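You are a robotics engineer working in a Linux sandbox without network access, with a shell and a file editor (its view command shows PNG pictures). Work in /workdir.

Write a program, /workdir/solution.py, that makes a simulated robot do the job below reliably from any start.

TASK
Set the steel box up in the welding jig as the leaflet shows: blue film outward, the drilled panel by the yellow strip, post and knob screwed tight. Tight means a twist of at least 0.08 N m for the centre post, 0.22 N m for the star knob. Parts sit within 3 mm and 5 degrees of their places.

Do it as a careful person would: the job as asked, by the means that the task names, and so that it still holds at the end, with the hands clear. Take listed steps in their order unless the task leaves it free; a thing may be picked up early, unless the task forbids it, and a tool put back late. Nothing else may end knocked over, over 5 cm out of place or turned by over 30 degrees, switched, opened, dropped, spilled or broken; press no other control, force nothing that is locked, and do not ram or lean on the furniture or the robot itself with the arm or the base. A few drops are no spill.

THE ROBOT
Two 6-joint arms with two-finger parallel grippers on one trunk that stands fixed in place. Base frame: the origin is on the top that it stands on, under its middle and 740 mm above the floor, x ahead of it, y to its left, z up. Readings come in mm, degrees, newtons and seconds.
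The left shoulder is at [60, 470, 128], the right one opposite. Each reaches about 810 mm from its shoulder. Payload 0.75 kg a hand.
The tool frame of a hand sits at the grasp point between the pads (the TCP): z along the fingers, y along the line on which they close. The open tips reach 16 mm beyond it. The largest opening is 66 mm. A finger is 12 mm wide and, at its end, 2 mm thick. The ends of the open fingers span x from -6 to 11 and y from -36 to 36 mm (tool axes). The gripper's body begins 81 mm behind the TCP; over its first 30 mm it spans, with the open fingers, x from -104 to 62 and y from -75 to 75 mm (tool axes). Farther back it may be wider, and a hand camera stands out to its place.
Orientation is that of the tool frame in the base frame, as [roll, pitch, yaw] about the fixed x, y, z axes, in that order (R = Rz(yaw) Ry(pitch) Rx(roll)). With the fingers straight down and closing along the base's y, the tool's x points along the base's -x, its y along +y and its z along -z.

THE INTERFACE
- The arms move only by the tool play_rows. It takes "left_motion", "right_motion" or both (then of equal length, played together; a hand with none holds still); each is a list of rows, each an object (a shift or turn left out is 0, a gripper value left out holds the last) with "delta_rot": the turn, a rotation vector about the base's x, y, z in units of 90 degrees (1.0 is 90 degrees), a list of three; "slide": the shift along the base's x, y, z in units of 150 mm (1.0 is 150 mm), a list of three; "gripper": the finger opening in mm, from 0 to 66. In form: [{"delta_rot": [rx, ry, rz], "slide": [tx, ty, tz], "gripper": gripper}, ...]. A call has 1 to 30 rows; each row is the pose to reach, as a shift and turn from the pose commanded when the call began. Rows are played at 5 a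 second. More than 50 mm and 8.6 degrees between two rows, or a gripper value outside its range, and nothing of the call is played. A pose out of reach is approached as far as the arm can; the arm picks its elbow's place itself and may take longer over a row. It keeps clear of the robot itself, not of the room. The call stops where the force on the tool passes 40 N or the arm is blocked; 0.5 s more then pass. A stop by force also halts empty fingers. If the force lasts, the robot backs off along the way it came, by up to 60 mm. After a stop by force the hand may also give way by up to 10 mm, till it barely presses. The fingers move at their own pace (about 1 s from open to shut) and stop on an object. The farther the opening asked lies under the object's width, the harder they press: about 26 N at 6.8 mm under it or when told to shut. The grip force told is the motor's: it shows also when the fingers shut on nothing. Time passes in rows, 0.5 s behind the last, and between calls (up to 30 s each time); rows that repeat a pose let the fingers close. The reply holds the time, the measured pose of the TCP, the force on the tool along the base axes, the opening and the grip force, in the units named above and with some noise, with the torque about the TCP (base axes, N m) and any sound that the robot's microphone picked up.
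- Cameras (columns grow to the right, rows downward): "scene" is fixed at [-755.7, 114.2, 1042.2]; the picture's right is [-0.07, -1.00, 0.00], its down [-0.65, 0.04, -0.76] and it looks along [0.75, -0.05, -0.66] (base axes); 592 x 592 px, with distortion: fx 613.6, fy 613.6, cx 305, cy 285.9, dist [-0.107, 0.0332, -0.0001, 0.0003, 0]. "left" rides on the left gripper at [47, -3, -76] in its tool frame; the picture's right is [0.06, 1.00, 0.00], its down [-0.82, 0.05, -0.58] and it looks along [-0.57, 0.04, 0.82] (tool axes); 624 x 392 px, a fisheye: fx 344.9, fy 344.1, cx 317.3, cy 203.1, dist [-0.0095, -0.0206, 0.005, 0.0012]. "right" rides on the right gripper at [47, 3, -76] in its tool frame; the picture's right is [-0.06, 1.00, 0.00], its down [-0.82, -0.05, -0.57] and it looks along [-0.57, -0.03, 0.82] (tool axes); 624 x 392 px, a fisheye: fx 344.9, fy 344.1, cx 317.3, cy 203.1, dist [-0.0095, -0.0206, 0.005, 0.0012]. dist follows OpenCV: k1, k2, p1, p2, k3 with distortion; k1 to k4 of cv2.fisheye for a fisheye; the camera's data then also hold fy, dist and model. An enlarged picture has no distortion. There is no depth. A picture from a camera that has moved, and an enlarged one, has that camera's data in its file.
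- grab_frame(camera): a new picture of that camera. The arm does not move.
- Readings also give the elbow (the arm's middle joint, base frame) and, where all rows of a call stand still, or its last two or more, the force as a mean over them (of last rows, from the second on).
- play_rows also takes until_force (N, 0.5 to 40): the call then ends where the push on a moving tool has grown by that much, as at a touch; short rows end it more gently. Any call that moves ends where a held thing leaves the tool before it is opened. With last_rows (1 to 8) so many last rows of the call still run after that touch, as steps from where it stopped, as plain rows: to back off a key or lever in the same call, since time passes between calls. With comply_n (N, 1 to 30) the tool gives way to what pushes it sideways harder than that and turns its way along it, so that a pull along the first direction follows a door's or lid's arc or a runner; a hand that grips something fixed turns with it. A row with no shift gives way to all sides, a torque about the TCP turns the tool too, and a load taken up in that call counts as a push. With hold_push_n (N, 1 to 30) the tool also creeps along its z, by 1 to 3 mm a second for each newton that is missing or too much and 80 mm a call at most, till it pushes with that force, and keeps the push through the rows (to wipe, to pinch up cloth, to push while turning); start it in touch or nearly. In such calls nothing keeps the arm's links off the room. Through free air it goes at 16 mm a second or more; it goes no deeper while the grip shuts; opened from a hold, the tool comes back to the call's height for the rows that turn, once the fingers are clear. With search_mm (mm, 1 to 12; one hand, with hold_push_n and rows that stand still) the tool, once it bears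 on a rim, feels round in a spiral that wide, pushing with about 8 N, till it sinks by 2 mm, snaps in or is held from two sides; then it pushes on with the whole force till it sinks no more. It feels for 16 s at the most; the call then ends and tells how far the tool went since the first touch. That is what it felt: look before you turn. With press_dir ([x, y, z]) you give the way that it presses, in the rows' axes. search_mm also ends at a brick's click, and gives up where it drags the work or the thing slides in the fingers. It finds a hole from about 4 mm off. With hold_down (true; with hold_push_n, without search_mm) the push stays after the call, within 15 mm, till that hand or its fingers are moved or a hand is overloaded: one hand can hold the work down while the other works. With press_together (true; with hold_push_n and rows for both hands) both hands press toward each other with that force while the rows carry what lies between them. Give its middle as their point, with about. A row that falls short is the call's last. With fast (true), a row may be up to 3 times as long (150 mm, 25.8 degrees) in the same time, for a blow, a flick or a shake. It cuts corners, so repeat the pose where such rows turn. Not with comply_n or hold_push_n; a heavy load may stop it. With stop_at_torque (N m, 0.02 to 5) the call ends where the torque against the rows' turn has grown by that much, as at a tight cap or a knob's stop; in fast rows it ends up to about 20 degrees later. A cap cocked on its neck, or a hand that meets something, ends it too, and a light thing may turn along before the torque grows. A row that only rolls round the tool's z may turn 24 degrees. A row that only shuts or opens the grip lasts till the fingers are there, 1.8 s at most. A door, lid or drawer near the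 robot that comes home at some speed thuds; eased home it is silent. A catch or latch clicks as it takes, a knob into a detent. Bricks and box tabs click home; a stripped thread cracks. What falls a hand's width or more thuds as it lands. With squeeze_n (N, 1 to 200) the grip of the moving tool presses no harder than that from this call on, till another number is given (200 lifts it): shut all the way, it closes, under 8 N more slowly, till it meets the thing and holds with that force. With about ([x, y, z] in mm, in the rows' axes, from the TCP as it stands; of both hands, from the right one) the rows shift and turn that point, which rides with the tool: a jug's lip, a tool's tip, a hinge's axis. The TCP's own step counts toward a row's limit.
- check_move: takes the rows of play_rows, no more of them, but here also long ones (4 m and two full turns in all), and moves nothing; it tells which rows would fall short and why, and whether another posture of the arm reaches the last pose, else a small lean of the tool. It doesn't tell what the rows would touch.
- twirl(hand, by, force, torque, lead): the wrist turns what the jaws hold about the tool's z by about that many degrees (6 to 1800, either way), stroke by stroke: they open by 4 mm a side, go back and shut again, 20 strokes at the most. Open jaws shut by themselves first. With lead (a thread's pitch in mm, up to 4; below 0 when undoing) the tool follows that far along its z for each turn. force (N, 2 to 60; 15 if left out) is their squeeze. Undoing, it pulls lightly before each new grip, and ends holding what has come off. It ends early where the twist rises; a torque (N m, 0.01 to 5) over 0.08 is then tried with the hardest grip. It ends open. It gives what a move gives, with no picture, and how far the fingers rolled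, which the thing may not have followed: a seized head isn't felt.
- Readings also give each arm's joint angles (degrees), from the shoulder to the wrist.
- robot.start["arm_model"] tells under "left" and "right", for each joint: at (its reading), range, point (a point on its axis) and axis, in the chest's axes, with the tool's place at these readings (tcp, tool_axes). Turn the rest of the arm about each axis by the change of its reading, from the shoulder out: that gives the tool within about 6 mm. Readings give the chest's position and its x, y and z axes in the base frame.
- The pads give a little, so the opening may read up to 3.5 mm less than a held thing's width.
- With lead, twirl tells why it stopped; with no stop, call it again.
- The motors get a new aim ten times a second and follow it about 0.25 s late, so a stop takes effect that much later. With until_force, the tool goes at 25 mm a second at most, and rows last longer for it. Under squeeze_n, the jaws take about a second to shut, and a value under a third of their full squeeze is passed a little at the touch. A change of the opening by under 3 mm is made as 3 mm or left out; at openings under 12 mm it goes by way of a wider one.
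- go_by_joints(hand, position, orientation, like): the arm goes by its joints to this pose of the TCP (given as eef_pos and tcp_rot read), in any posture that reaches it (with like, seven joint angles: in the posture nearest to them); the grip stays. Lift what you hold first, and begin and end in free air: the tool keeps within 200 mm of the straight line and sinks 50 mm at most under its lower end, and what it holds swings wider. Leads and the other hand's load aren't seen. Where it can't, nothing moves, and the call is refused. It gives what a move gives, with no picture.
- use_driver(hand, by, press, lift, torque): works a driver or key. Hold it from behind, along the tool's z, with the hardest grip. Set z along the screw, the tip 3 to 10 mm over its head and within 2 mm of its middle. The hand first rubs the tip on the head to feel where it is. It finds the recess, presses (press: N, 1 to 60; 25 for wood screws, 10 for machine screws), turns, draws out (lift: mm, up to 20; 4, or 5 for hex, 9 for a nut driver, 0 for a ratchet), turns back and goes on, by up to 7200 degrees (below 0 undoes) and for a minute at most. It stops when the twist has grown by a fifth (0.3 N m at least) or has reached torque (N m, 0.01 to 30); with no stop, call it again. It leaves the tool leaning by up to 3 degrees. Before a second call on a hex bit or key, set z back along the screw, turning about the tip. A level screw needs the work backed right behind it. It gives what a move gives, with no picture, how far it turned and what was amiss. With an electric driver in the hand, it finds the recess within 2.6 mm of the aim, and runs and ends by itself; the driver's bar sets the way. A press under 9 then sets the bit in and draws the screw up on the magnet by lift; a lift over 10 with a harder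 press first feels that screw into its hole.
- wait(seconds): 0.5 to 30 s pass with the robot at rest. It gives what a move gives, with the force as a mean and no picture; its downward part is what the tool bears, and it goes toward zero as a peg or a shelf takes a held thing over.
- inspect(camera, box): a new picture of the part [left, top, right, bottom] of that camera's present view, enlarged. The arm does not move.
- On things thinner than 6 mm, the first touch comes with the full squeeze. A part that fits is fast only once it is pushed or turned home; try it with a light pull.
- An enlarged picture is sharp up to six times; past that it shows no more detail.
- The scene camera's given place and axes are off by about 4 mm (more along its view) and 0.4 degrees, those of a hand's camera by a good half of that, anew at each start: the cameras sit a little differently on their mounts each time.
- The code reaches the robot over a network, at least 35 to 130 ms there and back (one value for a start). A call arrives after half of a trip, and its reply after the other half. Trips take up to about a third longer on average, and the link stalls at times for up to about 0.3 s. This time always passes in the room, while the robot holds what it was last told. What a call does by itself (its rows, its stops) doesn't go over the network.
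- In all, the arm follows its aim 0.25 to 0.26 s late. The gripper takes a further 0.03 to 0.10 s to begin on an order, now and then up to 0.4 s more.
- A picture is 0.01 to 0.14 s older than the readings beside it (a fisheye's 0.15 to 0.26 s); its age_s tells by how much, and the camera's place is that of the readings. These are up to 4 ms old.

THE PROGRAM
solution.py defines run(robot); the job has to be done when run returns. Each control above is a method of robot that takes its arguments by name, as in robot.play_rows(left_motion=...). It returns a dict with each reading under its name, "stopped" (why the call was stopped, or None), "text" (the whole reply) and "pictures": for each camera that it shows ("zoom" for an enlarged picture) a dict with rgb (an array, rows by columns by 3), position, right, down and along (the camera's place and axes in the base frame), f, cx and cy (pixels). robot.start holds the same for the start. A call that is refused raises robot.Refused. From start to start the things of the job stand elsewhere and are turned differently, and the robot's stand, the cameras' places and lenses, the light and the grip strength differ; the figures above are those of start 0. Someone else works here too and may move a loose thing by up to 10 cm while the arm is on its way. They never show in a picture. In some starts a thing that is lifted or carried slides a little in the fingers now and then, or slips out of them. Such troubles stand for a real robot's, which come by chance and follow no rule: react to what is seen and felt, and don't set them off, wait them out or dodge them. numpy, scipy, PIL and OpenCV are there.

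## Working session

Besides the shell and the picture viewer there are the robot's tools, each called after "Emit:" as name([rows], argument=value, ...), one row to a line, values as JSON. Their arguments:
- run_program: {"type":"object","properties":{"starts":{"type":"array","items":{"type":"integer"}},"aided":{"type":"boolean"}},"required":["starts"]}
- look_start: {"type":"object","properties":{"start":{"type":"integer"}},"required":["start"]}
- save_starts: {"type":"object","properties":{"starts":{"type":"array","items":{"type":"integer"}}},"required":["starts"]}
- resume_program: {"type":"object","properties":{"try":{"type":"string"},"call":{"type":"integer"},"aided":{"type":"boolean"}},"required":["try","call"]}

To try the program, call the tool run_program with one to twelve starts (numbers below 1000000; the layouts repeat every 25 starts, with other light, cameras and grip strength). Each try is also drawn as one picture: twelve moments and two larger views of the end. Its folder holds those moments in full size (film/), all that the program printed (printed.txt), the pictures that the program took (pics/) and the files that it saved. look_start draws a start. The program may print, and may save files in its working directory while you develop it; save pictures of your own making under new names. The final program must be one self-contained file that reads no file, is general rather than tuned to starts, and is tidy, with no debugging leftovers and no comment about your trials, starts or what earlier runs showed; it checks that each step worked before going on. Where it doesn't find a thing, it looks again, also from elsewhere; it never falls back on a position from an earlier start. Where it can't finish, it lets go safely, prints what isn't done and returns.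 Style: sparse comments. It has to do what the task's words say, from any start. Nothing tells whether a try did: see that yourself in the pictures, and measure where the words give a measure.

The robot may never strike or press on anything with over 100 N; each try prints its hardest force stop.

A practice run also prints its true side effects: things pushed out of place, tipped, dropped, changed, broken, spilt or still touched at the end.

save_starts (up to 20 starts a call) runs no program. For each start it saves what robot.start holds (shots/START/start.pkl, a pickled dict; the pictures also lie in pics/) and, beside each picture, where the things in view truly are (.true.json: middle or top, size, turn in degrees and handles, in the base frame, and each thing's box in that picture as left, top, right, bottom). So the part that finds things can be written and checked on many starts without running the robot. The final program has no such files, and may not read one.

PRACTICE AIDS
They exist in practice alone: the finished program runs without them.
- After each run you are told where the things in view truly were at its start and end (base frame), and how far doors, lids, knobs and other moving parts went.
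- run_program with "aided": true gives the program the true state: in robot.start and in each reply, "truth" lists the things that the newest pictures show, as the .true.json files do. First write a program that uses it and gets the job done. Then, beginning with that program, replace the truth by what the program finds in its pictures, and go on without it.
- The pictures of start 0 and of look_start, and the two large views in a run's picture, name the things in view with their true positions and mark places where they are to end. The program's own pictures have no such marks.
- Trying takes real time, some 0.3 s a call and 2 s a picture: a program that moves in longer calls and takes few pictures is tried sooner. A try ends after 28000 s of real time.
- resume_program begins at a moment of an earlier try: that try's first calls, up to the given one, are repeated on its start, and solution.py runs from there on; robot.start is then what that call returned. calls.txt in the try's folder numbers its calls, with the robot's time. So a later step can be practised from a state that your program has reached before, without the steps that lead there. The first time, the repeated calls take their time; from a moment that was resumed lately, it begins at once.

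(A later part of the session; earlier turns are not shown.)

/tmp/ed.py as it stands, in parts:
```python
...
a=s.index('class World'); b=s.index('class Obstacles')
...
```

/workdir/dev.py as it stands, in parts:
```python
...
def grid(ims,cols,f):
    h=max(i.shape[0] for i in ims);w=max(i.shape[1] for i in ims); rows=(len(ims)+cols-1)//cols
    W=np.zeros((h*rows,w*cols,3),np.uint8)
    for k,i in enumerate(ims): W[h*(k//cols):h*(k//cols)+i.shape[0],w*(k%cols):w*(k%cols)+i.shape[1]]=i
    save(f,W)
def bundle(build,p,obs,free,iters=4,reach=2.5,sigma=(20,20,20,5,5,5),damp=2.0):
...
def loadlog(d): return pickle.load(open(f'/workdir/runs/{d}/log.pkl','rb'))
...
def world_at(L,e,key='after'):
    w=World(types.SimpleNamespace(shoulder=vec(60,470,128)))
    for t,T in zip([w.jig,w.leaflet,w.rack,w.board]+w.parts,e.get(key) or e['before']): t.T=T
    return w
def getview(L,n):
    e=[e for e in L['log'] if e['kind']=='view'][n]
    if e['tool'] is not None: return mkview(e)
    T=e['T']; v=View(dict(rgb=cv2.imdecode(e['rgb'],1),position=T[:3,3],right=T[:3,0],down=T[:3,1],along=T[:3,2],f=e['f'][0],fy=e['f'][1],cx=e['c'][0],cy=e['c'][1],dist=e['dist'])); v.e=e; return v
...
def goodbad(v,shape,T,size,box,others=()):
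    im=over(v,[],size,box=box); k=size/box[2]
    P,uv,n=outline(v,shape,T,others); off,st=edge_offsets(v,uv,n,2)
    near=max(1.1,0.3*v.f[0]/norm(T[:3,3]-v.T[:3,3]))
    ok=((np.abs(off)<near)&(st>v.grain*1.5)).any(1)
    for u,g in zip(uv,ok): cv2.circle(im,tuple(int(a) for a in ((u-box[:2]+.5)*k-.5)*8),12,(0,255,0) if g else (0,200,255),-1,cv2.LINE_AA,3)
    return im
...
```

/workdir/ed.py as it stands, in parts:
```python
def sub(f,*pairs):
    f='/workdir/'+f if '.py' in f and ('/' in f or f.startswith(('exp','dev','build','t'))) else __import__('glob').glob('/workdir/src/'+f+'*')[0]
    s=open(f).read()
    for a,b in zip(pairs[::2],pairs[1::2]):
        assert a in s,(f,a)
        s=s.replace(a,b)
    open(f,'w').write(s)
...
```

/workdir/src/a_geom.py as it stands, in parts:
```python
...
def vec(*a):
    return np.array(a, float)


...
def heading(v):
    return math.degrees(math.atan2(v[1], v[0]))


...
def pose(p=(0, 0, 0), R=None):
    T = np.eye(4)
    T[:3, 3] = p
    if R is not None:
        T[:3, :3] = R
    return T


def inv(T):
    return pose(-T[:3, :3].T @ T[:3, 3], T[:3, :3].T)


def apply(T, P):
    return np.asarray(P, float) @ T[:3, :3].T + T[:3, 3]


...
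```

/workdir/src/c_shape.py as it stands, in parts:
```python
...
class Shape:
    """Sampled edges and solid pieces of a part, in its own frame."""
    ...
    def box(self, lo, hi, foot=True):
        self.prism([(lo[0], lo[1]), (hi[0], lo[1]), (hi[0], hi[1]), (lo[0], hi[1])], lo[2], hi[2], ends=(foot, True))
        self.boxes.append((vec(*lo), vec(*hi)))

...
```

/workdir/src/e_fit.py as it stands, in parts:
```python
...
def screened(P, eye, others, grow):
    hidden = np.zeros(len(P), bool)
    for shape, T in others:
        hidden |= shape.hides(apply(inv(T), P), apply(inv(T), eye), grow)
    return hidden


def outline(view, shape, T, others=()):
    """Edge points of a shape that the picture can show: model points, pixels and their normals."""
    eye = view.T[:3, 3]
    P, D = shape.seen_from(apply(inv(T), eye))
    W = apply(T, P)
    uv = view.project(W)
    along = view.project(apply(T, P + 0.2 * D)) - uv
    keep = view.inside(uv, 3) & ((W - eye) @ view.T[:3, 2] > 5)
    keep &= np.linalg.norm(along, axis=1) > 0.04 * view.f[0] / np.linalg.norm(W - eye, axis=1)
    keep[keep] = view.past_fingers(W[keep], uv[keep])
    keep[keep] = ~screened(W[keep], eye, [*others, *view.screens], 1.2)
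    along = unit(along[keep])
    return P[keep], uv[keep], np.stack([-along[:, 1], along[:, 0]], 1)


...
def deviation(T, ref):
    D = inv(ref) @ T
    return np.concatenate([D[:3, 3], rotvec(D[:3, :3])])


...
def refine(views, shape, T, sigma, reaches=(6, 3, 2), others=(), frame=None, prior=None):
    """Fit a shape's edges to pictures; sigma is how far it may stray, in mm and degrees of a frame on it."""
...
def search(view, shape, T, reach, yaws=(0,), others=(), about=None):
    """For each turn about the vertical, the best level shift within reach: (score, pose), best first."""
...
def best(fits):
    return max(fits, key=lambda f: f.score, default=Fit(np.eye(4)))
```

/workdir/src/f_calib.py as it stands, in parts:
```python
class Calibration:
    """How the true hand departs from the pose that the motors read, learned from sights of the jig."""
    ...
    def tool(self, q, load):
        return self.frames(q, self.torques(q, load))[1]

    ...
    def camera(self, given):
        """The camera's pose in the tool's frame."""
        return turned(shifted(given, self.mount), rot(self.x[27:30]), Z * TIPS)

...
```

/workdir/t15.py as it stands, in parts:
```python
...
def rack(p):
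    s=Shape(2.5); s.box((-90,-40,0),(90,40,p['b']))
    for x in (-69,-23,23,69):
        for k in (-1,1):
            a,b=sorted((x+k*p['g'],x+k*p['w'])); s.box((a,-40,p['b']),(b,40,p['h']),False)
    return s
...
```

```bash
cd /workdir && cat src/m_job.py src/z_dev.py dev.py ed.py sv.py mv.py build.py
```

```text
def spun(height, step=15):
    return [pose(Z * height, rz(a)) for a in range(0, 360, step)]


def block_pose(side):
    """Side 0 faces away from the yellow strip, side 2 lies along it."""
    R = rz(90 * side)
    return pose(R @ vec(0, PINS[1 - side % 2] - 9.55, PLATE), R)


def panel_pose(side):
    return block_pose(side) @ pose((0, -11.5, 5))


class Job(Handler):
    """The steps of the leaflet."""

    def check(self, part, base, place, loose=True):
        """Look at a part that should sit at a place on a base; its pose on the base, or None if it does not show."""
        for turn in (None, 60, -60):
            views = [self.arm.look()] if turn is None else self.view_from_above(apply(base.T, place[:3, 3]), turn)
            for view in views:
                self.anchor(view, base)
                T, others = base.T @ place, self.screens(part)
                starts = [shifted(T, Z * rise) for rise in ((0,) if loose else (0, 3))]
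                if part is self.world.knob:
                    starts = [U for S in starts for _, U in search(view, part.shape, S, 0.5, range(0, 60, 5), others)[:1]]
                sigma = (2, 2, 2, 2, 2, 2) if loose else (0.4, 0.4, 4, 0.3, 0.3, 5)
                fit = best(refine([view], part.shape, S, sigma, (6, 4, 3, 2), others, pose(apply(S, part.middle))) for S in starts)
                say('check', part.name, round(fit.share, 2), fit.count, deviation(fit.T, T))  #dev
                if fit.share > 0.6:
                    part.T = fit.T
                    return inv(base.T) @ fit.T
        part.last, part.T = apply(base.T, place[:3, 3]), None
        return None

    def mount(self, part, seat):
        """Get a part into a seat, by way of the table if need be; the number of the pose that it took."""
        planner, misses, trouble = self.planner, 0, None
        planner.barred = []
        TAG[0] = part.name  #dev

        def targets(most=180.0):
            if misses < 2 or part in self.world.panels:
                yield seat
            yield from planner.stopovers(part, most)

        for _ in range(12):
            try:
                if not self.held:
                    misses = 0
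                    self.take(part, lambda: targets(angle(part.T[:3, 2], Z) + 10))
                obstacles = self.world.obstacles(part)
                options = ((*planner.placing(part, self.G, self.width, t, obstacles), t) for t in targets())
                _, k, target = next((o for o in options if o[0] < math.inf), (0, 0, None))
                if target is None:
                    raise Trouble("the %s cannot be set down as it is held" % part.name)
                self.insert(target, k)
                self.release()
                if target is seat:
                    T = self.check(part, seat.base, seat.poses[k])
                    if T is not None and norm(T[:3, 3] - seat.poses[k][:3, 3]) < 2.8 and angle(T[:3, 2], Z) < 4:
                        part.mounted = True
                        say('MOUNTED', part.name, loud=True)  #dev
                        return k
                    trouble = Trouble("the %s does not stay in its place" % part.name)
                    say('TROUBLE', trouble, loud=True)  #dev
            except Trouble as mishap:
                say('TROUBLE', mishap, loud=True)  #dev
                trouble, misses = mishap, misses + 1
                self.recover()
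        raise trouble or Trouble("the %s cannot be brought to its place" % part.name)

    def screw(self, part, base, level, hold, width, torque):
        """Turn a part down its thread till it is tight and sits on its level."""
        arm, tight = self.arm, 0
        for _ in range(10):
            T = pose(apply(part.T, Z * hold), downward(heading(part.centre - arm.shoulder)))
            T = T @ pose(X * np.clip(arm.model.x[24], -1, 2))
            if not self.go(backed(T, 55), min(66, width + 24), [T]):
                raise Trouble("there is no way to the %s" % part.name)
            arm.fix_aim()
            arm.settle(backed(T, 20), within=(0.8, 0.8, 1.5, 1, 1, 2))
            arm.line(T, 7)
            arm.settle(T, within=(0.6, 0.6, 1.5, 1, 1, 2))
            say('before twirl', truth(self, part))  #dev
            came_up = arm.twirl(720, torque)
            say('twirl', came_up, arm.reply.get('fingers rolled'), arm.reply.get('strokes'), arm.opening, arm.miss(T, 0 * Z)[:5])  #dev
            arm.grip(min(66, width + 24))
            arm.line(shifted(arm.T, Z * (T[2, 3] + 55 - arm.T[2, 3])), 9)
            seen = self.check(part, base, pose(Z * level), False)
            say('after twirl', truth(self, part))  #dev
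            if seen is None:
                raise Trouble("the %s came off its thread" % part.name)
            tight = tight + 1 if came_up and seen[2, 3] < level + 2 else 0
            if tight == 2:
                say('TIGHT', part.name, loud=True)  #dev
                return
        raise Trouble("the %s does not come up tight" % part.name)

    def assemble(self):
        w = self.world
        TAG[0] = 'calib'  #dev
        self.get_bearings()
        self.take_stock(self.views)
        say('lost', [p.name for p in w.parts if p.T is None], loud=True)  #dev
        self.mount(w.post, Seat(w.jig, spun(PLATE + 4), (7,)))
        self.screw(w.post, w.jig, PLATE, 63, 16, 0.18)
        self.mount(w.ring, Seat(w.jig, spun(PLATE), (117, 72)))
        free = [block_pose(side) for side in range(4)]
        for block in sorted(w.blocks, key=lambda b: 0 if b.T is None else heading(b.centre - self.arm.shoulder)):
            free.pop(self.mount(block, Seat(w.jig, free, (16,))))
        self.mount(w.drilled, Seat(w.jig, [panel_pose(2)], (23,)))
        self.mount(w.plain, Seat(w.jig, [panel_pose(0)], (23,)))
        free = [panel_pose(1), panel_pose(3)]
        for panel in w.short:
            free.pop(self.mount(panel, Seat(w.jig, free, (23,), bulge=3.5)))
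        self.mount(w.cover, Seat(w.jig, spun(PLATE + 69.5, 180), (41, 6)))
        self.mount(w.washer, Seat(w.cover, spun(30), (17,)))
        self.mount(w.knob, Seat(w.cover, spun(44.3), (3,), plumb=True))
        self.screw(w.knob, w.cover, 40, 27, 40, 0.38)


def run(robot):
    job = Job(robot)
    try:
        job.assemble()
    except Trouble as trouble:
        print("Not finished:", trouble)
    except Exception: traceback.print_exc(file=sys.stdout)  #dev
    dump()  #dev


import pickle, time, traceback, sys
LOG = []
np.set_printoptions(precision=2, suppress=True, linewidth=200)
_look, _note = Arm.look, Arm.note
TAG = ['']; NOW = [0.0]; CELL = [None]; CALLS = [0]; TRUTH = []
_out = open('say.txt', 'w')
def _fmt(a):
    if isinstance(a, Thing): return a.name + ('(lost)' if a.T is None else '(%.0f,%.0f,%.1f t%.0f y%.0f)' % (*a.centre, angle(a.T[:3, 2], Z), heading(a.T[:3, 0])))
    if isinstance(a, np.ndarray): return '[' + ' '.join('%.1f' % v for v in a.ravel()) + ']'
    if isinstance(a, tuple): return ' '.join(map(_fmt, a))
    if isinstance(a, float): return '%.2f' % a
    return str(a)
def say(*a, loud=False):
    s = '%.0f v%d ' % (NOW[0], sum(e['kind'] == 'view' for e in LOG) - 1) + _fmt(a)
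    _out.write(s + '\n'); _out.flush()
    if loud: print(s)
    c = CELL[0]
    if c is not None:
        for e in LOG[::-1]:
            if e['kind'] == 'view':
                if c.held and e.get('tool') is not None and gap(e['tool'], c.arm.T)[0] < 0.5: c.held.T = c.arm.T @ inv(c.G)
                if abs(e['t'] - NOW[0]) < 0.01 or 'after' not in e: e['after'] = [None if t.T is None else t.T.copy() for t in allthings(c.world)]
                break
def allthings(w): return [w.jig, w.leaflet, w.rack, w.board] + w.parts
def keep(v, tag=None, arm=None):
    c = CELL[0]
    LOG.append(dict(kind='view', tag=tag or TAG[0], rgb=cv2.imencode('.png', v.rgb)[1], T=v.T, f=v.f, c=v.c, dist=v.dist, fisheye=v.fisheye, q=getattr(v, 'q', None), tool=getattr(v, 'tool', None),
                    given=getattr(v, 'given', None), opening=arm and arm.opening, t=NOW[0], load=arm and arm.load, G=c and c.G, held=c and c.held and c.world.parts.index(c.held),
                    before=c and [None if t.T is None else t.T.copy() for t in allthings(c.world)]))
def _look2(self, *a, **k):
    v = _look(self, *a, **k); keep(v, None, self)
    return v
def _note2(self, r):
    _note(self, r); NOW[0] = r['t']
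    if self.side == 'left':
        LOG.append(dict(kind='move', tag=TAG[0], t=r['t'], q=self.q, goal=getattr(self, 'goal', None), way=getattr(self, 'way', None), bias=getattr(self, 'bias', None), load=self.load,
                        T=self.T, F=r.get('left_mean force', r['left_force']), M=r['left_moment'], opening=self.opening, grip=r['left_grip_force'], stopped=r['stopped'], text=r['text']))
        if r['stopped'] or 'out of reach' in r['text'] or 'sound' in r['text'].lower(): say('REPLY', r['stopped'], ' | '.join(l for l in r['text'].splitlines() if not l.startswith(('left', 'right', 'chest', 't:')))[:400])
_send = Arm.send
def _send2(self, *a, **k):
    r = _send(self, *a, **k)
    if self.side == 'left' and LOG[-1]['kind'] == 'move': LOG[-1]['aim'] = self.aim; LOG[-1]['rows'] = len(a[0])
    return r
Arm.look, Arm.note, Arm.send = _look2, _note2, _send2
_init = Scout.__init__
def _init2(self, robot):
    _init(self, robot); CELL[0] = self
Scout.__init__ = _init2
def dump(**k):
    c = CELL[0]
    pickle.dump(dict(log=LOG, x=c.arm.model.x, mount=c.arm.model.mount, jig=c.world.jig.T, end=[t.T for t in allthings(c.world)], **k), open('log.pkl', 'wb'))
_gf = None
def truth(c, part):
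    r = c.robot.grab_frame(camera='left') if 'truth' in c.robot.start else {}
    return str([(t['centre'], t['yaw'], t['tilt']) for t in r.get('truth', []) if t['name'].split()[-1] == part.name.split()[-1]])
import glob,json,pickle,sys,os
from PIL import Image
for _f in sorted(glob.glob('/workdir/src/[a-y]_*.py')): exec(compile(open(_f).read(),_f,'exec'))
np.set_printoptions(precision=2,suppress=True,linewidth=200)
def loadpic(f):
    d=json.load(open(f.replace('.png','.json'))); d['rgb']=np.array(Image.open(f).convert('RGB')); return d
def save(f,im): Image.fromarray(im).save(f)
def draw(view,items,scale=1,others=()):
    im=cv2.resize(view.rgb,None,fx=scale,fy=scale,interpolation=cv2.INTER_CUBIC)
    cs,_=cv2.findContours((~view.free).astype(np.uint8),cv2.RETR_LIST,cv2.CHAIN_APPROX_SIMPLE)
    cv2.drawContours(im,[(c*scale).astype(np.int32) for c in cs],-1,(0,120,255),1)
    for it in items:
        sh,T=it[:2]; col=it[2] if len(it)>2 else (0,255,0)
        _,uv,n=outline(view,sh,T,others)
        for u in uv:
            x,y=np.round((u+0.5)*scale-0.5).astype(int); im[max(y,0):y+1+(scale>1),max(x,0):x+1+(scale>1)]=col
    return im
def grid(ims,cols,f):
    h=max(i.shape[0] for i in ims);w=max(i.shape[1] for i in ims); rows=(len(ims)+cols-1)//cols
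    W=np.zeros((h*rows,w*cols,3),np.uint8)
    for k,i in enumerate(ims): W[h*(k//cols):h*(k//cols)+i.shape[0],w*(k%cols):w*(k%cols)+i.shape[1]]=i
    save(f,W)
def bundle(build,p,obs,free,iters=4,reach=2.5,sigma=(20,20,20,5,5,5),damp=2.0):
    p=dict(p)
    for it in range(iters):
        sh=build(p); alt=[build({**p,k:p[k]+1e-3}) for k in free]
        H=np.eye(len(free))*damp; g=np.zeros(len(free)); shares=[]
        for o in obs:
            v,T=o[:2]; oth=o[2] if len(o)>2 else ()
            f=refine([v],sh,T,sigma,(3,2),oth); T=o[1]=f.T; shares.append(f.share)
            P,uv,n=outline(v,sh,T,oth)
            if len(P)<10: continue
            off,st=edge_offsets(v,uv,n,reach)
            w=np.clip((st-v.grain)/(3*v.grain),0,1)*np.maximum(1-(off/(reach*1.1))**2,0)**2; k=w.argmax(1); i=np.arange(len(P)); w=w[i,k]; off=off[i,k]
            sl=np.stack([((v.project(apply(T,P+0.05*e))-uv)*n).sum(1)/0.05 for e in np.eye(3)],1); Jp=np.hstack([sl,np.cross(P,sl)*np.pi/180])
            cols=[]
            for a in alt:
                P2,uv2,_=outline(v,a,T,oth)
                if len(P2)!=len(P) or np.abs(P2-P).max()>0.05:
                    j=((P[:,None]-P2[None])**2).sum(2).argmin(1); ok=np.abs(P2[j]-P).max(1)<0.05
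                    cols.append(((uv2[j]-uv)*n).sum(1)/1e-3*ok)
                else: cols.append(((uv2-uv)*n).sum(1)/1e-3)
            Jk=np.stack(cols,1); A=Jp.T@(Jp*w[:,None])+np.diag(1/np.square(sigma)); B=Jp.T@(Jk*w[:,None]); Ai=np.linalg.inv(A)
            H+=Jk.T@(Jk*w[:,None])-B.T@Ai@B; g+=Jk.T@(w*off)-B.T@Ai@(Jp.T@(w*off))
        d=np.linalg.solve(H,g)
        for k,x in zip(free,d): p[k]+=x
        print(it,round(np.mean(shares),3),{k:round(float(p[k]),2) for k in free})
    return p
def qof(r,side='left'):
    j=r[side+'_joint angles']; g=-1 if side=='left' else 1
    return vec(g*j[0],j[1]+CRANK,j[3]-CRANK,g*j[4],j[5],g*j[6])
def mkview(e):
    T=e['T']; v=View(dict(rgb=cv2.imdecode(e['rgb'],1),position=T[:3,3],right=T[:3,0],down=T[:3,1],along=T[:3,2],f=e['f'][0],fy=e['f'][1],cx=e['c'][0],cy=e['c'][1],dist=e['dist'],model='fisheye' if e['fisheye'] else ''))
    v.q,v.tool,v.given,v.opening,v.tag,v.t,v.e=e['q'],e['tool'],e['given'],e['opening'],e['tag'],e['t'],e; v.mask_fingers(v.tool,v.opening+1.2*(e['load']>0)); return v
def loadlog(d): return pickle.load(open(f'/workdir/runs/{d}/log.pkl','rb'))
def views(L,tag=""): return [mkview(e) for e in L['log'] if e['kind']=='view' and e['tag'].startswith(tag)]
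def recal(L,vs):
    m=Calibration(vec(60,470,128)); m.x=L['x']; m.mount=L['mount']
    for v in vs:
        v.tool=m.tool(v.q,v.e['load']); v.T=v.tool@m.camera(v.given); v.mask_fingers(v.tool,v.opening)
    return vs
def over(view,items,size=400,others=(),box=None):
    x0,y0,w,h=box or (0,0,view.w,view.h); k=size/w
    im=cv2.resize(np.ascontiguousarray(view.rgb[y0:y0+h,x0:x0+w]),None,fx=k,fy=k,interpolation=cv2.INTER_AREA if k<1 else cv2.INTER_CUBIC)
    for it in items:
        _,uv,n=outline(view,it[0],it[1],others)
        for u in uv: cv2.circle(im,tuple(int(a) for a in ((u-(x0,y0)+.5)*k-.5)*8),5,it[2] if len(it)>2 else (0,255,0),-1,cv2.LINE_AA,3)
    return im

def recal(L,vs):
    if 'newx' not in L:
        m=Calibration(vec(60,470,128)); m.mount=L['mount']; m.origin=shifted(L['jig'],Z*(FEET-L['jig'][2,3])); m.x=L['x'].copy(); m.x[30:]=0
        if L['jig'][2,3]<1:
            jig=make_jig()
            for v in views(L,'calib')[3:]+views(L,'survey'):
                f=refine([v],jig,L['jig'],LOOSE,(8,6,4,3,2))
                if f.share>.68 and f.count>150: m.learn(v.q,0,v,f)
        L['newx']=m
    m=L['newx']
    for v in vs:
        v.tool=m.tool(v.q,v.e['load']); v.T=v.tool@m.camera(v.given); v.mask_fingers(v.tool,v.opening)
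    return vs

def say(*a,**k): pass
def keep(*a,**k): pass
import types
def world_at(L,e,key='after'):
    w=World(types.SimpleNamespace(shoulder=vec(60,470,128)))
    for t,T in zip([w.jig,w.leaflet,w.rack,w.board]+w.parts,e.get(key) or e['before']): t.T=T
    return w
def getview(L,n):
    e=[e for e in L['log'] if e['kind']=='view'][n]
    if e['tool'] is not None: return mkview(e)
    T=e['T']; v=View(dict(rgb=cv2.imdecode(e['rgb'],1),position=T[:3,3],right=T[:3,0],down=T[:3,1],along=T[:3,2],f=e['f'][0],fy=e['f'][1],cx=e['c'][0],cy=e['c'][1],dist=e['dist'])); v.e=e; return v
def showviews(d,ns,size=624,cols=2,plain=False,box=None):
    L=loadlog(d); ims=[]
    for n in ns:
        v=getview(L,n); w=world_at(L,v.e); bx=box or (0,0,v.w,v.h); k=size/bx[2]
        im=over(v,[],size,box=bx)
        if not plain:
          for t in w.known(w.trunk):
            _,uv,_=outline(v,t.shape,t.T,w.screens(t))
            for u in uv[::2]: cv2.circle(im,tuple(int(a) for a in ((u-bx[:2]+.5)*k-.5)*8),4,(0,255,0) if isinstance(t,Part) else (255,0,255),-1,cv2.LINE_AA,3)
        cv2.putText(im,str(n),(4,16),0,.55,(255,255,0),2); ims.append(im)
    grid(ims,cols,'/tmp/a.png')
TAG=['']
def goodbad(v,shape,T,size,box,others=()):
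    im=over(v,[],size,box=box); k=size/box[2]
    P,uv,n=outline(v,shape,T,others); off,st=edge_offsets(v,uv,n,2)
    near=max(1.1,0.3*v.f[0]/norm(T[:3,3]-v.T[:3,3]))
    ok=((np.abs(off)<near)&(st>v.grain*1.5)).any(1)
    for u,g in zip(uv,ok): cv2.circle(im,tuple(int(a) for a in ((u-box[:2]+.5)*k-.5)*8),12,(0,255,0) if g else (0,200,255),-1,cv2.LINE_AA,3)
    return im
def heldview(d,n):
    L=loadlog(d); v=getview(L,n); w=world_at(L,v.e); return v,w,w.parts[v.e['held']]
def sub(f,*pairs):
    f='/workdir/'+f if '.py' in f and ('/' in f or f.startswith(('exp','dev','build','t'))) else __import__('glob').glob('/workdir/src/'+f+'*')[0]
    s=open(f).read()
    for a,b in zip(pairs[::2],pairs[1::2]):
        assert a in s,(f,a)
        s=s.replace(a,b)
    open(f,'w').write(s)
def cut(f,a,b,new):
    f=__import__('glob').glob('/workdir/src/'+f+'*')[0]; s=open(f).read(); i=s.index(a); j=s.index(b,i) if b else len(s)
    open(f,'w').write(s[:i]+new+s[j:])
from dev import *
kw=eval('dict('+(sys.argv[3] if len(sys.argv)>3 else '')+')')
showviews(sys.argv[1],eval(sys.argv[2]),**kw)
from dev import *
L=loadlog(sys.argv[1]); a,b=map(float,sys.argv[2:4])
for e in L['log']:
    if e['kind']=='move' and a<=e['t']<=b: print('%.1f'%e['t'],e.get('rows'),'q',e['q'].round(1),'q-goal',(e['q']-e['goal']).round(2),'bias',e['bias'].round(1),'F',np.round(e['F']),e['opening'],e['stopped'] or '')
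import sys,glob
fs=sorted(glob.glob('/workdir/src/[a-y]_*.py'))
if len(sys.argv)>1: fs+=['/workdir/src/z_dev.py']+[f for f in sys.argv[1:] if f!='dev']
txt=''.join(open(f).read() for f in fs)
if len(sys.argv)==1: txt=''.join(l for l in txt.splitlines(True) if not l.rstrip().endswith('#dev'))
open('/workdir/solution.py','w').write(txt)
compile(open('/workdir/solution.py').read(),'solution.py','exec')
```

```bash
cd /workdir && ls runs | tail -8; cat runs/024_start2/say.txt | cut -c1-170 | tail -150 | head -100; ls runs/024_start2
```

```text
021_start0
021_start1
022_start0
023_start0
023_start1
024_start0
024_start1
024_start2
505 v48 review slotted block(150,333,13.8 t0 y118) 0.82 217 [-0.8 -0.1 0.8 -0.0 -0.1 0.1]
507 v48 REPLY None 
508 v48 REPLY None 
508 v48 TROUBLE the arm was stopped
511 v48 plan slotted block(150,333,14.6 t0 y119) cost 2.9 width 56 opening 66 lean 0 [-53.5 -10.4 143.1 -2.4 49.2 100.3]
511 v48 go 1
511 v48 CHECK left hand would fall short: row 19, 20, 21, 22, 23, 24, 25, 26, 27, 28 (row 19: the arm would meet the robot's body; short by 3.0 mm and 0.0 degrees; no cle
511 v48 plan slotted block(150,333,14.6 t0 y119) cost 3.1 width 18 opening 34 lean 30 [-56.1 13.7 124.4 0.8 73.6 5.9]
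511 v48 go 1
517 v49 review slotted block(150,333,14.6 t0 y119) 0.83 177 [-0.2 -0.4 0.7 0.5 -0.0 0.2]
526 v49 at grip [0.3 0.3 0.2 0.1 -0.4 0.0]
528 v49 gripped 17.10 [0.4 0.0 0.1 -0.1 -0.2 -0.2]
529 v49 lifted [0.7 -1.4 0.1 -0.1 -0.1 -0.2] 17.10
529 v49 go 2
532 v50 anchor jig 0.96 327 [0.4 -0.5 0.4 0.1 -0.0 -0.1]
532 v50 in hand slotted block 0.62 111 [0.5 0.4 -0.6 1.1 -1.3 0.6]
538 v51 anchor jig 0.97 248 [-0.4 0.0 0.4 -0.1 0.1 0.0]
538 v51 in hand slotted block 0.61 110 [-0.1 0.1 0.2 0.2 0.2 0.2]
542 v51 at gate 15.60 0 0 [-0.3 -0.2 -0.5 -0.1 -0.3 -0.2]
544 v51 stroke 9.60 [-0.2 0.7 -1.6 -0.3 -0.6 -0.3] [-0.5 0.7 1.6]
545 v51 stroke 4.90 [0.3 0.3 -0.9 -0.9 -1.1 -0.3] [-1.5 2.0 0.2]
546 v51 stroke -1.50 [0.0 0.7 -3.4 -1.0 -1.1 -0.4] [-0.9 1.4 3.9]
546 v52 anchor jig 0.97 175 [0.1 0.3 -0.0 0.0 -0.0 0.0]
546 v52 in hand slotted block 0.57 94 [-0.3 -0.5 0.2 -1.1 0.3 -0.2]
546 v52 landed 1.90 [-0.1 0.3 1.4 -0.9 -1.8 -0.0]
551 v53 anchor jig 0.95 315 [0.4 -0.2 -0.1 -0.0 -0.1 0.0]
551 v53 check slotted block 0.85 154 [-0.4 0.6 -0.4 1.5 -0.4 -0.1]
551 v53 MOUNTED slotted block
551 v53 plan slotted block(359,57,14.6 t0 y-75) cost 3.1 width 56 opening 66 lean 14 [-49.6 52.6 55.7 -15.7 80.0 -59.4]
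551 v53 go 1
555 v54 review slotted block(359,57,14.6 t0 y-75) 0.82 183 [-1.2 0.9 0.0 0.2 0.1 0.1]
563 v54 at grip [0.2 0.7 0.8 0.1 -0.1 0.0]
564 v54 gripped 55.50 [0.6 0.4 0.9 0.1 0.0 -0.1]
566 v54 lifted [1.4 0.1 0.8 -0.1 -0.3 -0.0] 55.50
566 v54 go 2
569 v55 anchor jig 0.91 183 [-0.3 -0.7 -0.7 -0.1 0.1 -0.0]
569 v55 in hand slotted block 0.77 164 [-0.5 -0.2 -0.8 -0.0 0.4 -0.2]
579 v56 anchor jig 0.91 182 [-0.3 0.3 0.1 0.1 0.0 0.1]
579 v56 in hand slotted block 0.76 165 [0.1 0.0 0.0 -0.1 0.1 0.0]
585 v56 at gate 15.60 0 0 [-0.0 -0.4 0.3 -0.5 0.1 -0.0]
586 v56 stroke 9.60 [0.0 -0.2 -0.8 -0.8 -0.4 -0.2] [-1.7 1.9 -1.0]
587 v56 stroke 4.40 [-0.1 0.2 -1.1 -1.0 -0.6 -0.2] [-2.0 1.2 0.5]
589 v56 stroke -1.50 [0.2 -0.2 -1.5 -1.4 -1.0 -0.2] [-3.1 2.0 4.1]
589 v57 anchor jig 0.87 174 [0.2 -0.0 0.3 -0.0 -0.0 -0.1]
589 v57 in hand slotted block 0.68 106 [-0.0 0.1 -0.2 0.1 -0.1 0.1]
589 v57 landed 0.00 [-0.3 -0.2 -0.0 -1.5 0.2 0.2]
595 v58 anchor jig 0.97 237 [0.2 0.1 -0.2 -0.0 -0.0 -0.0]
595 v58 check slotted block 0.77 150 [-0.1 -0.0 -0.9 0.4 -0.2 0.2]
595 v58 MOUNTED slotted block
595 v58 plan drilled panel(478,538,45.0 t0 y129) cost 0.9 width 2 opening 18 lean 0 [9.7 28.8 84.3 -2.0 69.0 -117.6]
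595 v58 go 1
600 v59 review drilled panel(478,538,45.0 t0 y129) 0.84 84 [-5.9 0.0 1.8 0.4 10.2 0.4]
600 v59 review panel rack(460,523,14.0 t0 y39) 0.51 99 [-2.8 0.9 1.7 0.2 -0.1 0.1]
600 v59 review long panel(514,567,45.0 t0 y129) 0.96 82 [-1.1 -2.7 -8.0 -0.5 -0.5 0.2]
600 v59 review short panel(407,480,45.0 t0 y129) 0.94 121 [1.1 1.7 0.7 -0.2 -0.3 0.0]
600 v59 review short panel(442,509,45.0 t0 y129) 0.50 29 [0.1 0.1 0.0 -0.1 -0.1 0.2]
600 v59 plan drilled panel(478,538,46.3 t10 y130) cost 0.9 width 2 opening 18 lean 2 [11.6 27.8 85.7 -4.8 67.8 -114.9]
600 v59 go 1
602 v60 review drilled panel(478,538,46.3 t10 y130) 0.83 89 [-4.9 0.3 14.7 1.0 14.6 0.6]
602 v60 review panel rack(460,523,14.0 t0 y39) 0.39 79 [-1.5 1.7 -3.0 0.6 -0.7 0.7]
602 v60 review long panel(516,567,37.0 t1 y129) 0.96 90 [-2.9 -0.6 -5.6 0.9 4.9 -1.5]
602 v60 review short panel(405,479,45.7 t0 y129) 0.95 129 [0.0 -0.2 -0.1 0.1 -0.0 -0.0]
602 v60 review short panel(442,509,45.0 t0 y129) 0.51 29 [0.1 -0.0 -0.0 0.1 -0.1 0.2]
602 v60 plan drilled panel(474,543,58.9 t25 y131) cost 1.1 width 2 opening 18 lean 9 [16.7 25.2 88.2 -12.6 66.8 -107.1]
602 v60 go 1
604 v61 review drilled panel(474,543,58.9 t25 y131) 0.51 60 [-26.2 -13.4 -12.9 -11.4 15.7 4.2]
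604 v61 review panel rack(460,523,14.0 t0 y39) 0.50 98 [-1.4 2.4 -5.1 -0.1 0.1 0.2]
604 v61 review long panel(517,568,31.3 t4 y128) 0.93 99 [-0.6 -0.2 -2.8 -0.2 2.6 -0.3]
604 v61 review short panel(405,479,45.6 t0 y129) 1.00 118 [0.0 -0.2 -0.2 0.1 0.0 0.1]
604 v61 review short panel(442,509,45.0 t0 y129) 0.56 41 [0.7 1.3 -0.1 1.4 -2.0 -0.6]
604 v61 plan drilled panel(514,567,45.0 t0 y129) cost 1.2 width 2 opening 18 lean 0 [12.5 36.0 72.9 -2.0 73.2 -114.9]
604 v61 go 1
606 v62 review drilled panel(514,567,45.0 t0 y129) 0.72 63 [3.7 -0.2 -0.7 0.1 -5.4 0.6]
606 v62 review panel rack(460,523,14.0 t0 y39) 0.40 95 [-0.4 0.9 -0.9 0.3 0.9 0.1]
606 v62 review long panel(517,569,28.4 t7 y128) 0.44 17 [0.0 0.7 0.0 -1.1 -0.0 1.5]
606 v62 review short panel(405,480,45.4 t0 y129) 0.99 115 [-0.1 0.9 0.7 0.6 -0.2 -0.3]
606 v62 review short panel(442,509,45.0 t0 y129) 0.94 121 [1.1 1.5 0.7 -0.3 -0.3 -0.0]
606 v62 plan drilled panel(514,567,44.1 t5 y130) cost 1.2 width 2 opening 18 lean 5 [9.4 38.6 69.0 2.8 77.3 60.0]
606 v62 go 1
612 v63 review drilled panel(514,567,44.1 t5 y130) 0.58 116 [8.1 3.5 1.0 2.5 -14.7 0.5]
612 v63 review panel rack(460,523,14.0 t0 y39) 0.40 78 [-0.7 1.4 2.8 0.2 -1.3 0.4]
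612 v63 review long panel(517,569,28.4 t7 y128) 0.00 0 [-0.0 0.9 0.0 -1.3 0.1 0.7]
612 v63 review short panel(405,479,46.1 t1 y129) 1.00 112 [-0.5 -0.6 -0.3 0.3 0.5 0.2]
612 v63 review short panel(441,508,45.7 t0 y129) 0.98 97 [0.1 -2.0 -1.0 -1.2 -0.9 -0.8]
612 v63 go 1
616 v64 plan drilled panel(514,567,45.0 t0 y129) cost 1.2 width 2 opening 18 lean 0 [12.5 36.0 72.9 -2.0 73.2 -114.9]
616 v64 go 1
620 v65 review drilled panel(514,567,45.0 t0 y129) 0.71 62 [3.7 -0.3 -1.8 0.0 -5.3 0.7]
620 v65 review panel rack(460,523,14.0 t0 y39) 0.41 100 [-0.1 0.8 -0.4 0.4 0.6 0.6]
620 v65 review long panel(517,569,28.4 t7 y128) 0.45 18 [0.0 0.7 0.0 -1.1 -0.0 1.5]
620 v65 review short panel(405,479,45.8 t1 y129) 0.97 112 [0.6 0.7 0.1 -0.2 -0.5 -0.3]
620 v65 review short panel(442,509,44.8 t2 y128) 0.95 121 [-0.0 1.9 1.0 1.3 1.0 0.8]
620 v65 TROUBLE the drilled panel is not where it was seen
623 v65 plan drilled panel(514,567,43.1 t5 y130) cost 1.2 width 2 opening 18 lean 5 [9.4 38.6 69.3 2.8 77.0 60.0]
623 v65 go 1
629 v66 review drilled panel(514,567,43.1 t5 y130) 0.70 106 [-1.3 3.3 -6.0 2.5 -13.3 0.3]
629 v66 review panel rack(460,523,14.0 t0 y39) 0.35 68 [-0.6 1.6 3.2 0.2 -1.3 0.5]
629 v66 review long panel(517,569,28.4 t7 y128) 0.30 18 [5.2 -9.6 -1.9 -11.5 1.2 0.5]
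629 v66 review short panel(405,479,45.8 t1 y129) 0.99 111 [-0.7 -0.3 0.0 0.4 0.6 0.5]
629 v66 review short panel(441,509,45.7 t0 y129) 0.98 97 [0.0 -1.6 -0.7 -1.1 -0.9 -0.7]
calls.txt
film
film.png
log.pkl
pics
printed.txt
say.txt
solution.py
```

View /workdir/start0/pics/000_scene.png

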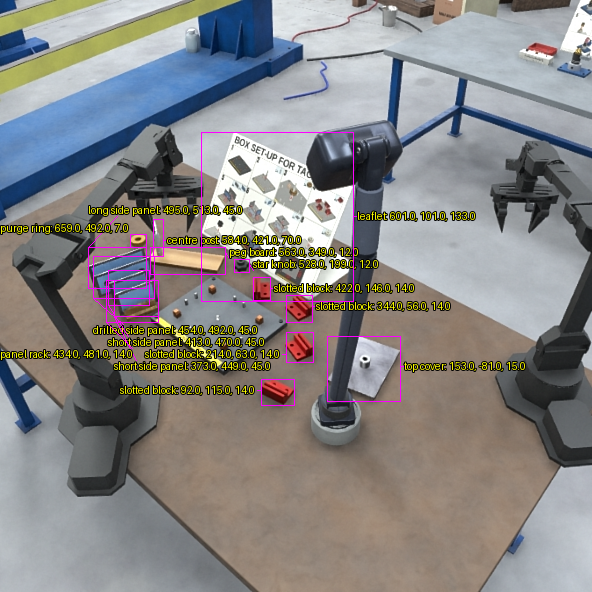

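```bash
cd /workdir && cp -r src backups/03
python3 - <<'E'
from ed import *
sub('a_geom','''def inv(T):
    return pose(-T[:3, :3].T @ T[:3, 3], T[:3, :3].T)
''','''def inv(T):
    return np.linalg.inv(T)
''')
sub('e_fit','''def outline(view''','''class Group:
    """Shapes that keep their poses to one another."""

    round = False

    def __init__(self, members):
        self.members = members

    def seen_from(self, eye):
        points, directions = [], []
        for k, (shape, T) in enumerate(self.members):
            P, D = shape.seen_from(apply(inv(T), eye))
            P = apply(T, P)
            keep = ~screened(P, eye, self.members[:k] + self.members[k + 1:], 0.5)
            points.append(P[keep])
            directions.append(D[keep] @ T[:3, :3].T)
        return np.vstack(points), np.vstack(directions)


def outline(view''')
E
cat > t31.py <<'E'
from dev import *
L=loadlog('024_start2')
v=getview(L,58); w=world_at(L,v.e)
mem=[(w.rack.shape,np.eye(4))]+[(p.shape,inv(w.rack.T)@p.T) for p in w.panels]
print([(p.name,(inv(w.rack.T)@p.T)[:3,3]) for p in w.panels], w.rack.T[:3,3], heading(w.rack.T[:3,0]))
g=Group(mem); ims=[]
vs=[e for e in L['log'] if e['kind']=='view']
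for n in range(1,67):
    v=getview(L,n)
    if v.e['tool'] is None: continue
    if n<17: 
        m=Calibration(vec(60,470,128)); m.x=L['x']; m.mount=L['mount']; v.tool=m.tool(v.q,0); v.T=v.tool@m.camera(v.given)
    P,uv,_=outline(v,g,w.rack.T)
    if len(P)<200: continue
    c=[refine([v],g,T,(10,10,1,.2,.2,4),(8,6,4,3,2)) for _,T in search(v,g,w.rack.T,14,(-3,-1.5,0,1.5,3))[:2]]
    f=best(c)
    print(n,len(P),round(f.share,2),f.count,deviation(f.T,w.rack.T))
    if n in (59,62,63): ims.append(goodbad(v,g,f.T,624,(0,0,624,392)))
    if n in (10,): ims.append(goodbad(v,g,f.T,624,(0,0,624,392)))
grid(ims,2,'/tmp/a.png')
E
python3 t31.py; cat shots/2/pics/*scene.true.json | python3 -c "
import json,sys
for t in json.load(sys.stdin):
    print(t)" | cut -c1-260 | grep -i -E "panel|jig"
```

```text
[('drilled panel', array([23., -0., 10.])), ('long panel', array([69., -0., 10.])), ('short panel', array([-69.,  -0.,  10.])), ('short panel', array([-23.,  -0.,  10.]))] [460.21 523.24   0.  ] 39.19404232082302
2 1070 0.95 1017 [-0.38 -0.02  0.63  0.01 -0.12 -0.03]
3 1227 0.89 1090 [-0.77 -0.94 -0.43 -0.3   0.03 -0.12]
4 202 0.62 125 [-0.26  0.11 -0.01 -0.01 -0.04  0.03]
5 1114 0.87 970 [-0.47  0.38  1.2   0.06 -0.02  0.07]
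7 1319 0.79 1044 [-0.75 -0.36  0.17  0.03 -0.   -0.04]
9 1217 0.88 1076 [-0.41  0.43  0.7   0.08 -0.1  -0.02]
10 1358 0.82 1115 [-0.13 -0.19  1.1   0.04 -0.19 -0.04]
19 460 0.62 273 [-0.47  1.52  1.92  0.04 -0.14 -0.09]
32 789 0.46 357 [ 1.97  1.41 -0.29  0.35 -0.25  1.11]
33 611 0.7 440 [ 0.67  3.48  0.59  0.06 -0.18  0.08]
34 610 0.77 491 [12.4   6.14 -1.52  0.02 -0.03 -1.6 ]
35 400 0.57 237 [-0.63  0.56  2.22  0.    0.13 -0.31]
36 799 0.66 534 [14.71  6.67 -3.16 -0.8   1.04 -0.99]
59 566 0.69 386 [-0.94  0.92  1.84  0.04 -0.22  0.06]
60 585 0.7 436 [-0.77  0.98  1.69  0.01 -0.15  0.08]
61 628 0.73 459 [-0.5   0.95  1.44  0.16 -0.22  0.12]
62 607 0.76 451 [-0.88  0.85  1.63  0.11 -0.18  0.04]
63 572 0.73 412 [ 0.01  1.06  1.35  0.13 -0.11 -0.08]
64 874 0.78 685 [ 0.22  0.07  0.58 -0.09 -0.23 -0.11]
65 612 0.76 458 [-0.7   0.93  1.56  0.02 -0.25  0.1 ]
66 576 0.74 410 [-0.06  1.16  1.56  0.12 -0.15 -0.06]
```

View /tmp/a.png

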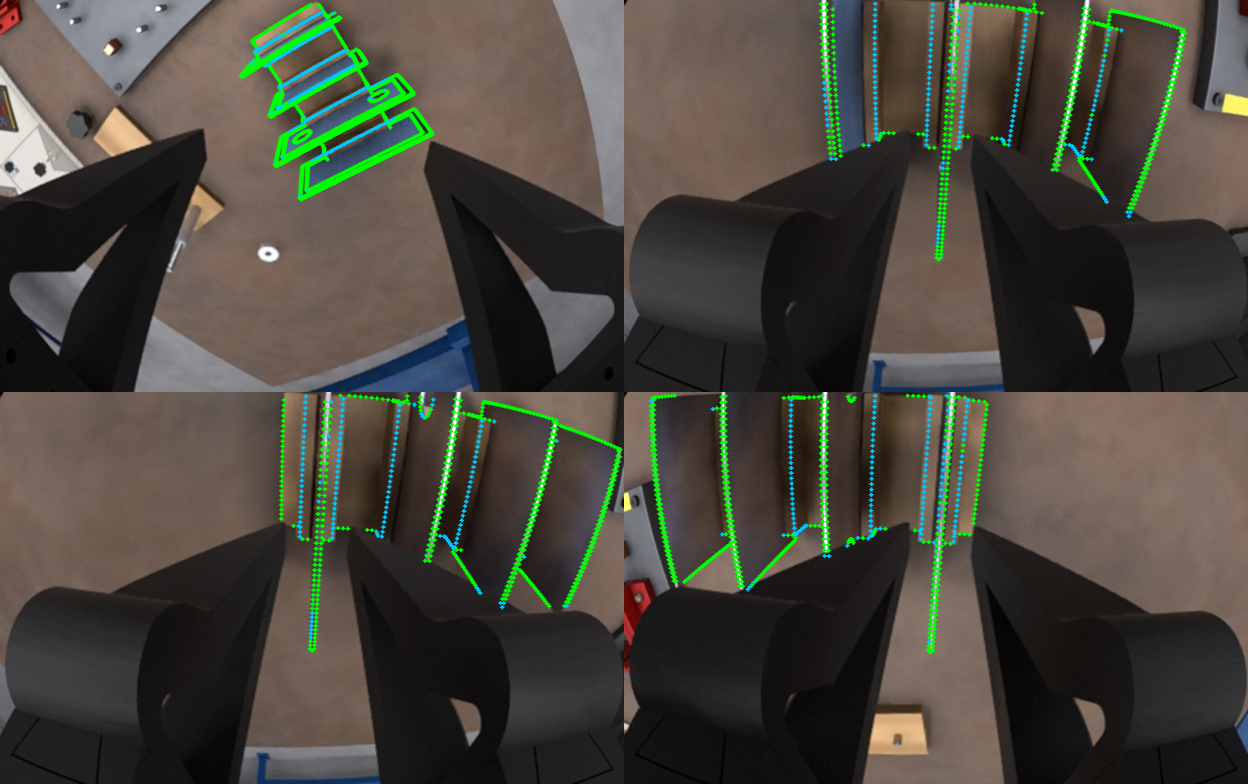

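```bash
cd /workdir && python3 sv.py 024_start2 "[62,64]" "plain=True,size=640,cols=2,box=(250,0,240,200)"
```

```text
(no output)
```

View /tmp/a.png

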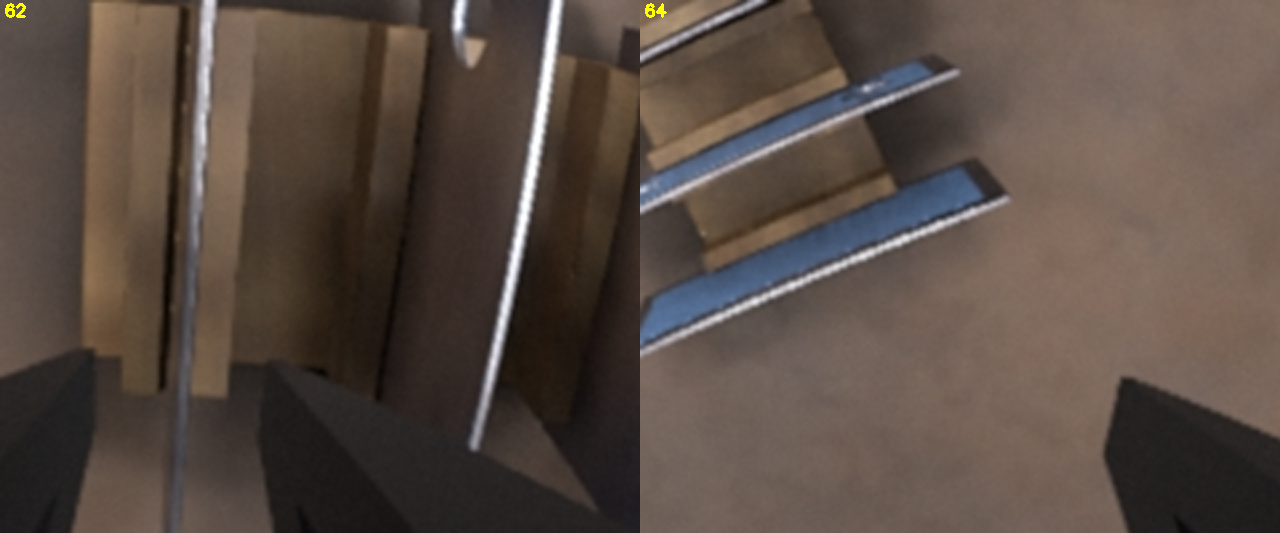

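```bash
cd /workdir && cat > t32.py <<'E'
from dev import *
L=loadlog('024_start2')
v=getview(L,58); w=world_at(L,v.e)
rel=[inv(w.rack.T)@p.T for p in w.panels]
def build(p):
    s=Shape(3.0)
    s.box((-p['L'],-p['W'],0),(p['L'],p['W'],p['B']))
    for x in np.array([-1.5,-.5,.5,1.5])*p['S']:
        for a,b in ((-p['o'],-p['i']),(p['i'],p['o'])): s.box((x+a,-p['W'],p['B']),(x+b,p['W'],p['H']),foot=False)
    mem=[(s,np.eye(4))]
    for q,T in zip(w.panels,rel):
        T=T.copy(); T[0,3]*=p['S']/46; T[2,3]=p['Z']; mem.append((q.shape,T))
    return Group(mem)
obs=[]
m=Calibration(vec(60,470,128)); m.x=L['x']; m.mount=L['mount']
for n in (2,3,5,7,9,10,59,60,62,63,64,66):
    v=getview(L,n); obs.append([v,w.rack.T@pose((-.5,.5,1))])
p=dict(L=90,W=40,B=10,S=46,o=11,i=2.2,H=28,Z=10)
p=bundle(build,p,obs,list(p),5,reach=3.5)
g=build(p)
grid([goodbad(o[0],g,o[1],624,(0,0,624,392)) for o in (obs[0],obs[6],obs[8],obs[10])],2,'/tmp/a.png')
for o in obs: print(deviation(o[1],w.rack.T))
E
python3 t32.py
```

```text
0 0.789 {'L': 90.25, 'W': 40.17, 'B': 8.71, 'S': 46.21, 'o': 10.84, 'i': 2.15, 'H': 25.97, 'Z': 9.3}
1 0.801 {'L': 90.24, 'W': 40.18, 'B': 7.94, 'S': 46.23, 'o': 10.8, 'i': 2.16, 'H': 25.02, 'Z': 8.63}
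2 0.797 {'L': 90.28, 'W': 40.19, 'B': 7.66, 'S': 46.24, 'o': 10.8, 'i': 2.18, 'H': 24.69, 'Z': 8.36}
3 0.799 {'L': 90.3, 'W': 40.19, 'B': 7.55, 'S': 46.24, 'o': 10.8, 'i': 2.21, 'H': 24.61, 'Z': 8.3}
4 0.796 {'L': 90.35, 'W': 40.21, 'B': 7.27, 'S': 46.24, 'o': 10.8, 'i': 2.25, 'H': 24.52, 'Z': 8.21}
[ 1.43  1.87 -8.94  1.11  2.42 -2.32]
[ 6.1   1.03  0.81 -0.47  0.33 -1.48]
[-1.18  3.96  2.04  0.48  0.15  0.24]
[-1.13  2.43  0.28  0.3   0.09  0.4 ]
[-1.89  0.91  2.66  0.23  0.03 -0.13]
[-1.35 -0.24  1.25 -0.06  0.13 -0.14]
[-1.02  1.11  2.99  0.26 -0.31  0.01]
[-0.75  1.18  2.87  0.23 -0.32  0.05]
[-1.13  1.05  2.79  0.31 -0.27 -0.02]
[-0.15  0.84  2.53  0.15 -0.22 -0.07]
[-0.24 -0.14  1.6  -0.33  0.08 -0.13]
[-0.25  0.91  2.72  0.16 -0.25 -0.07]
```

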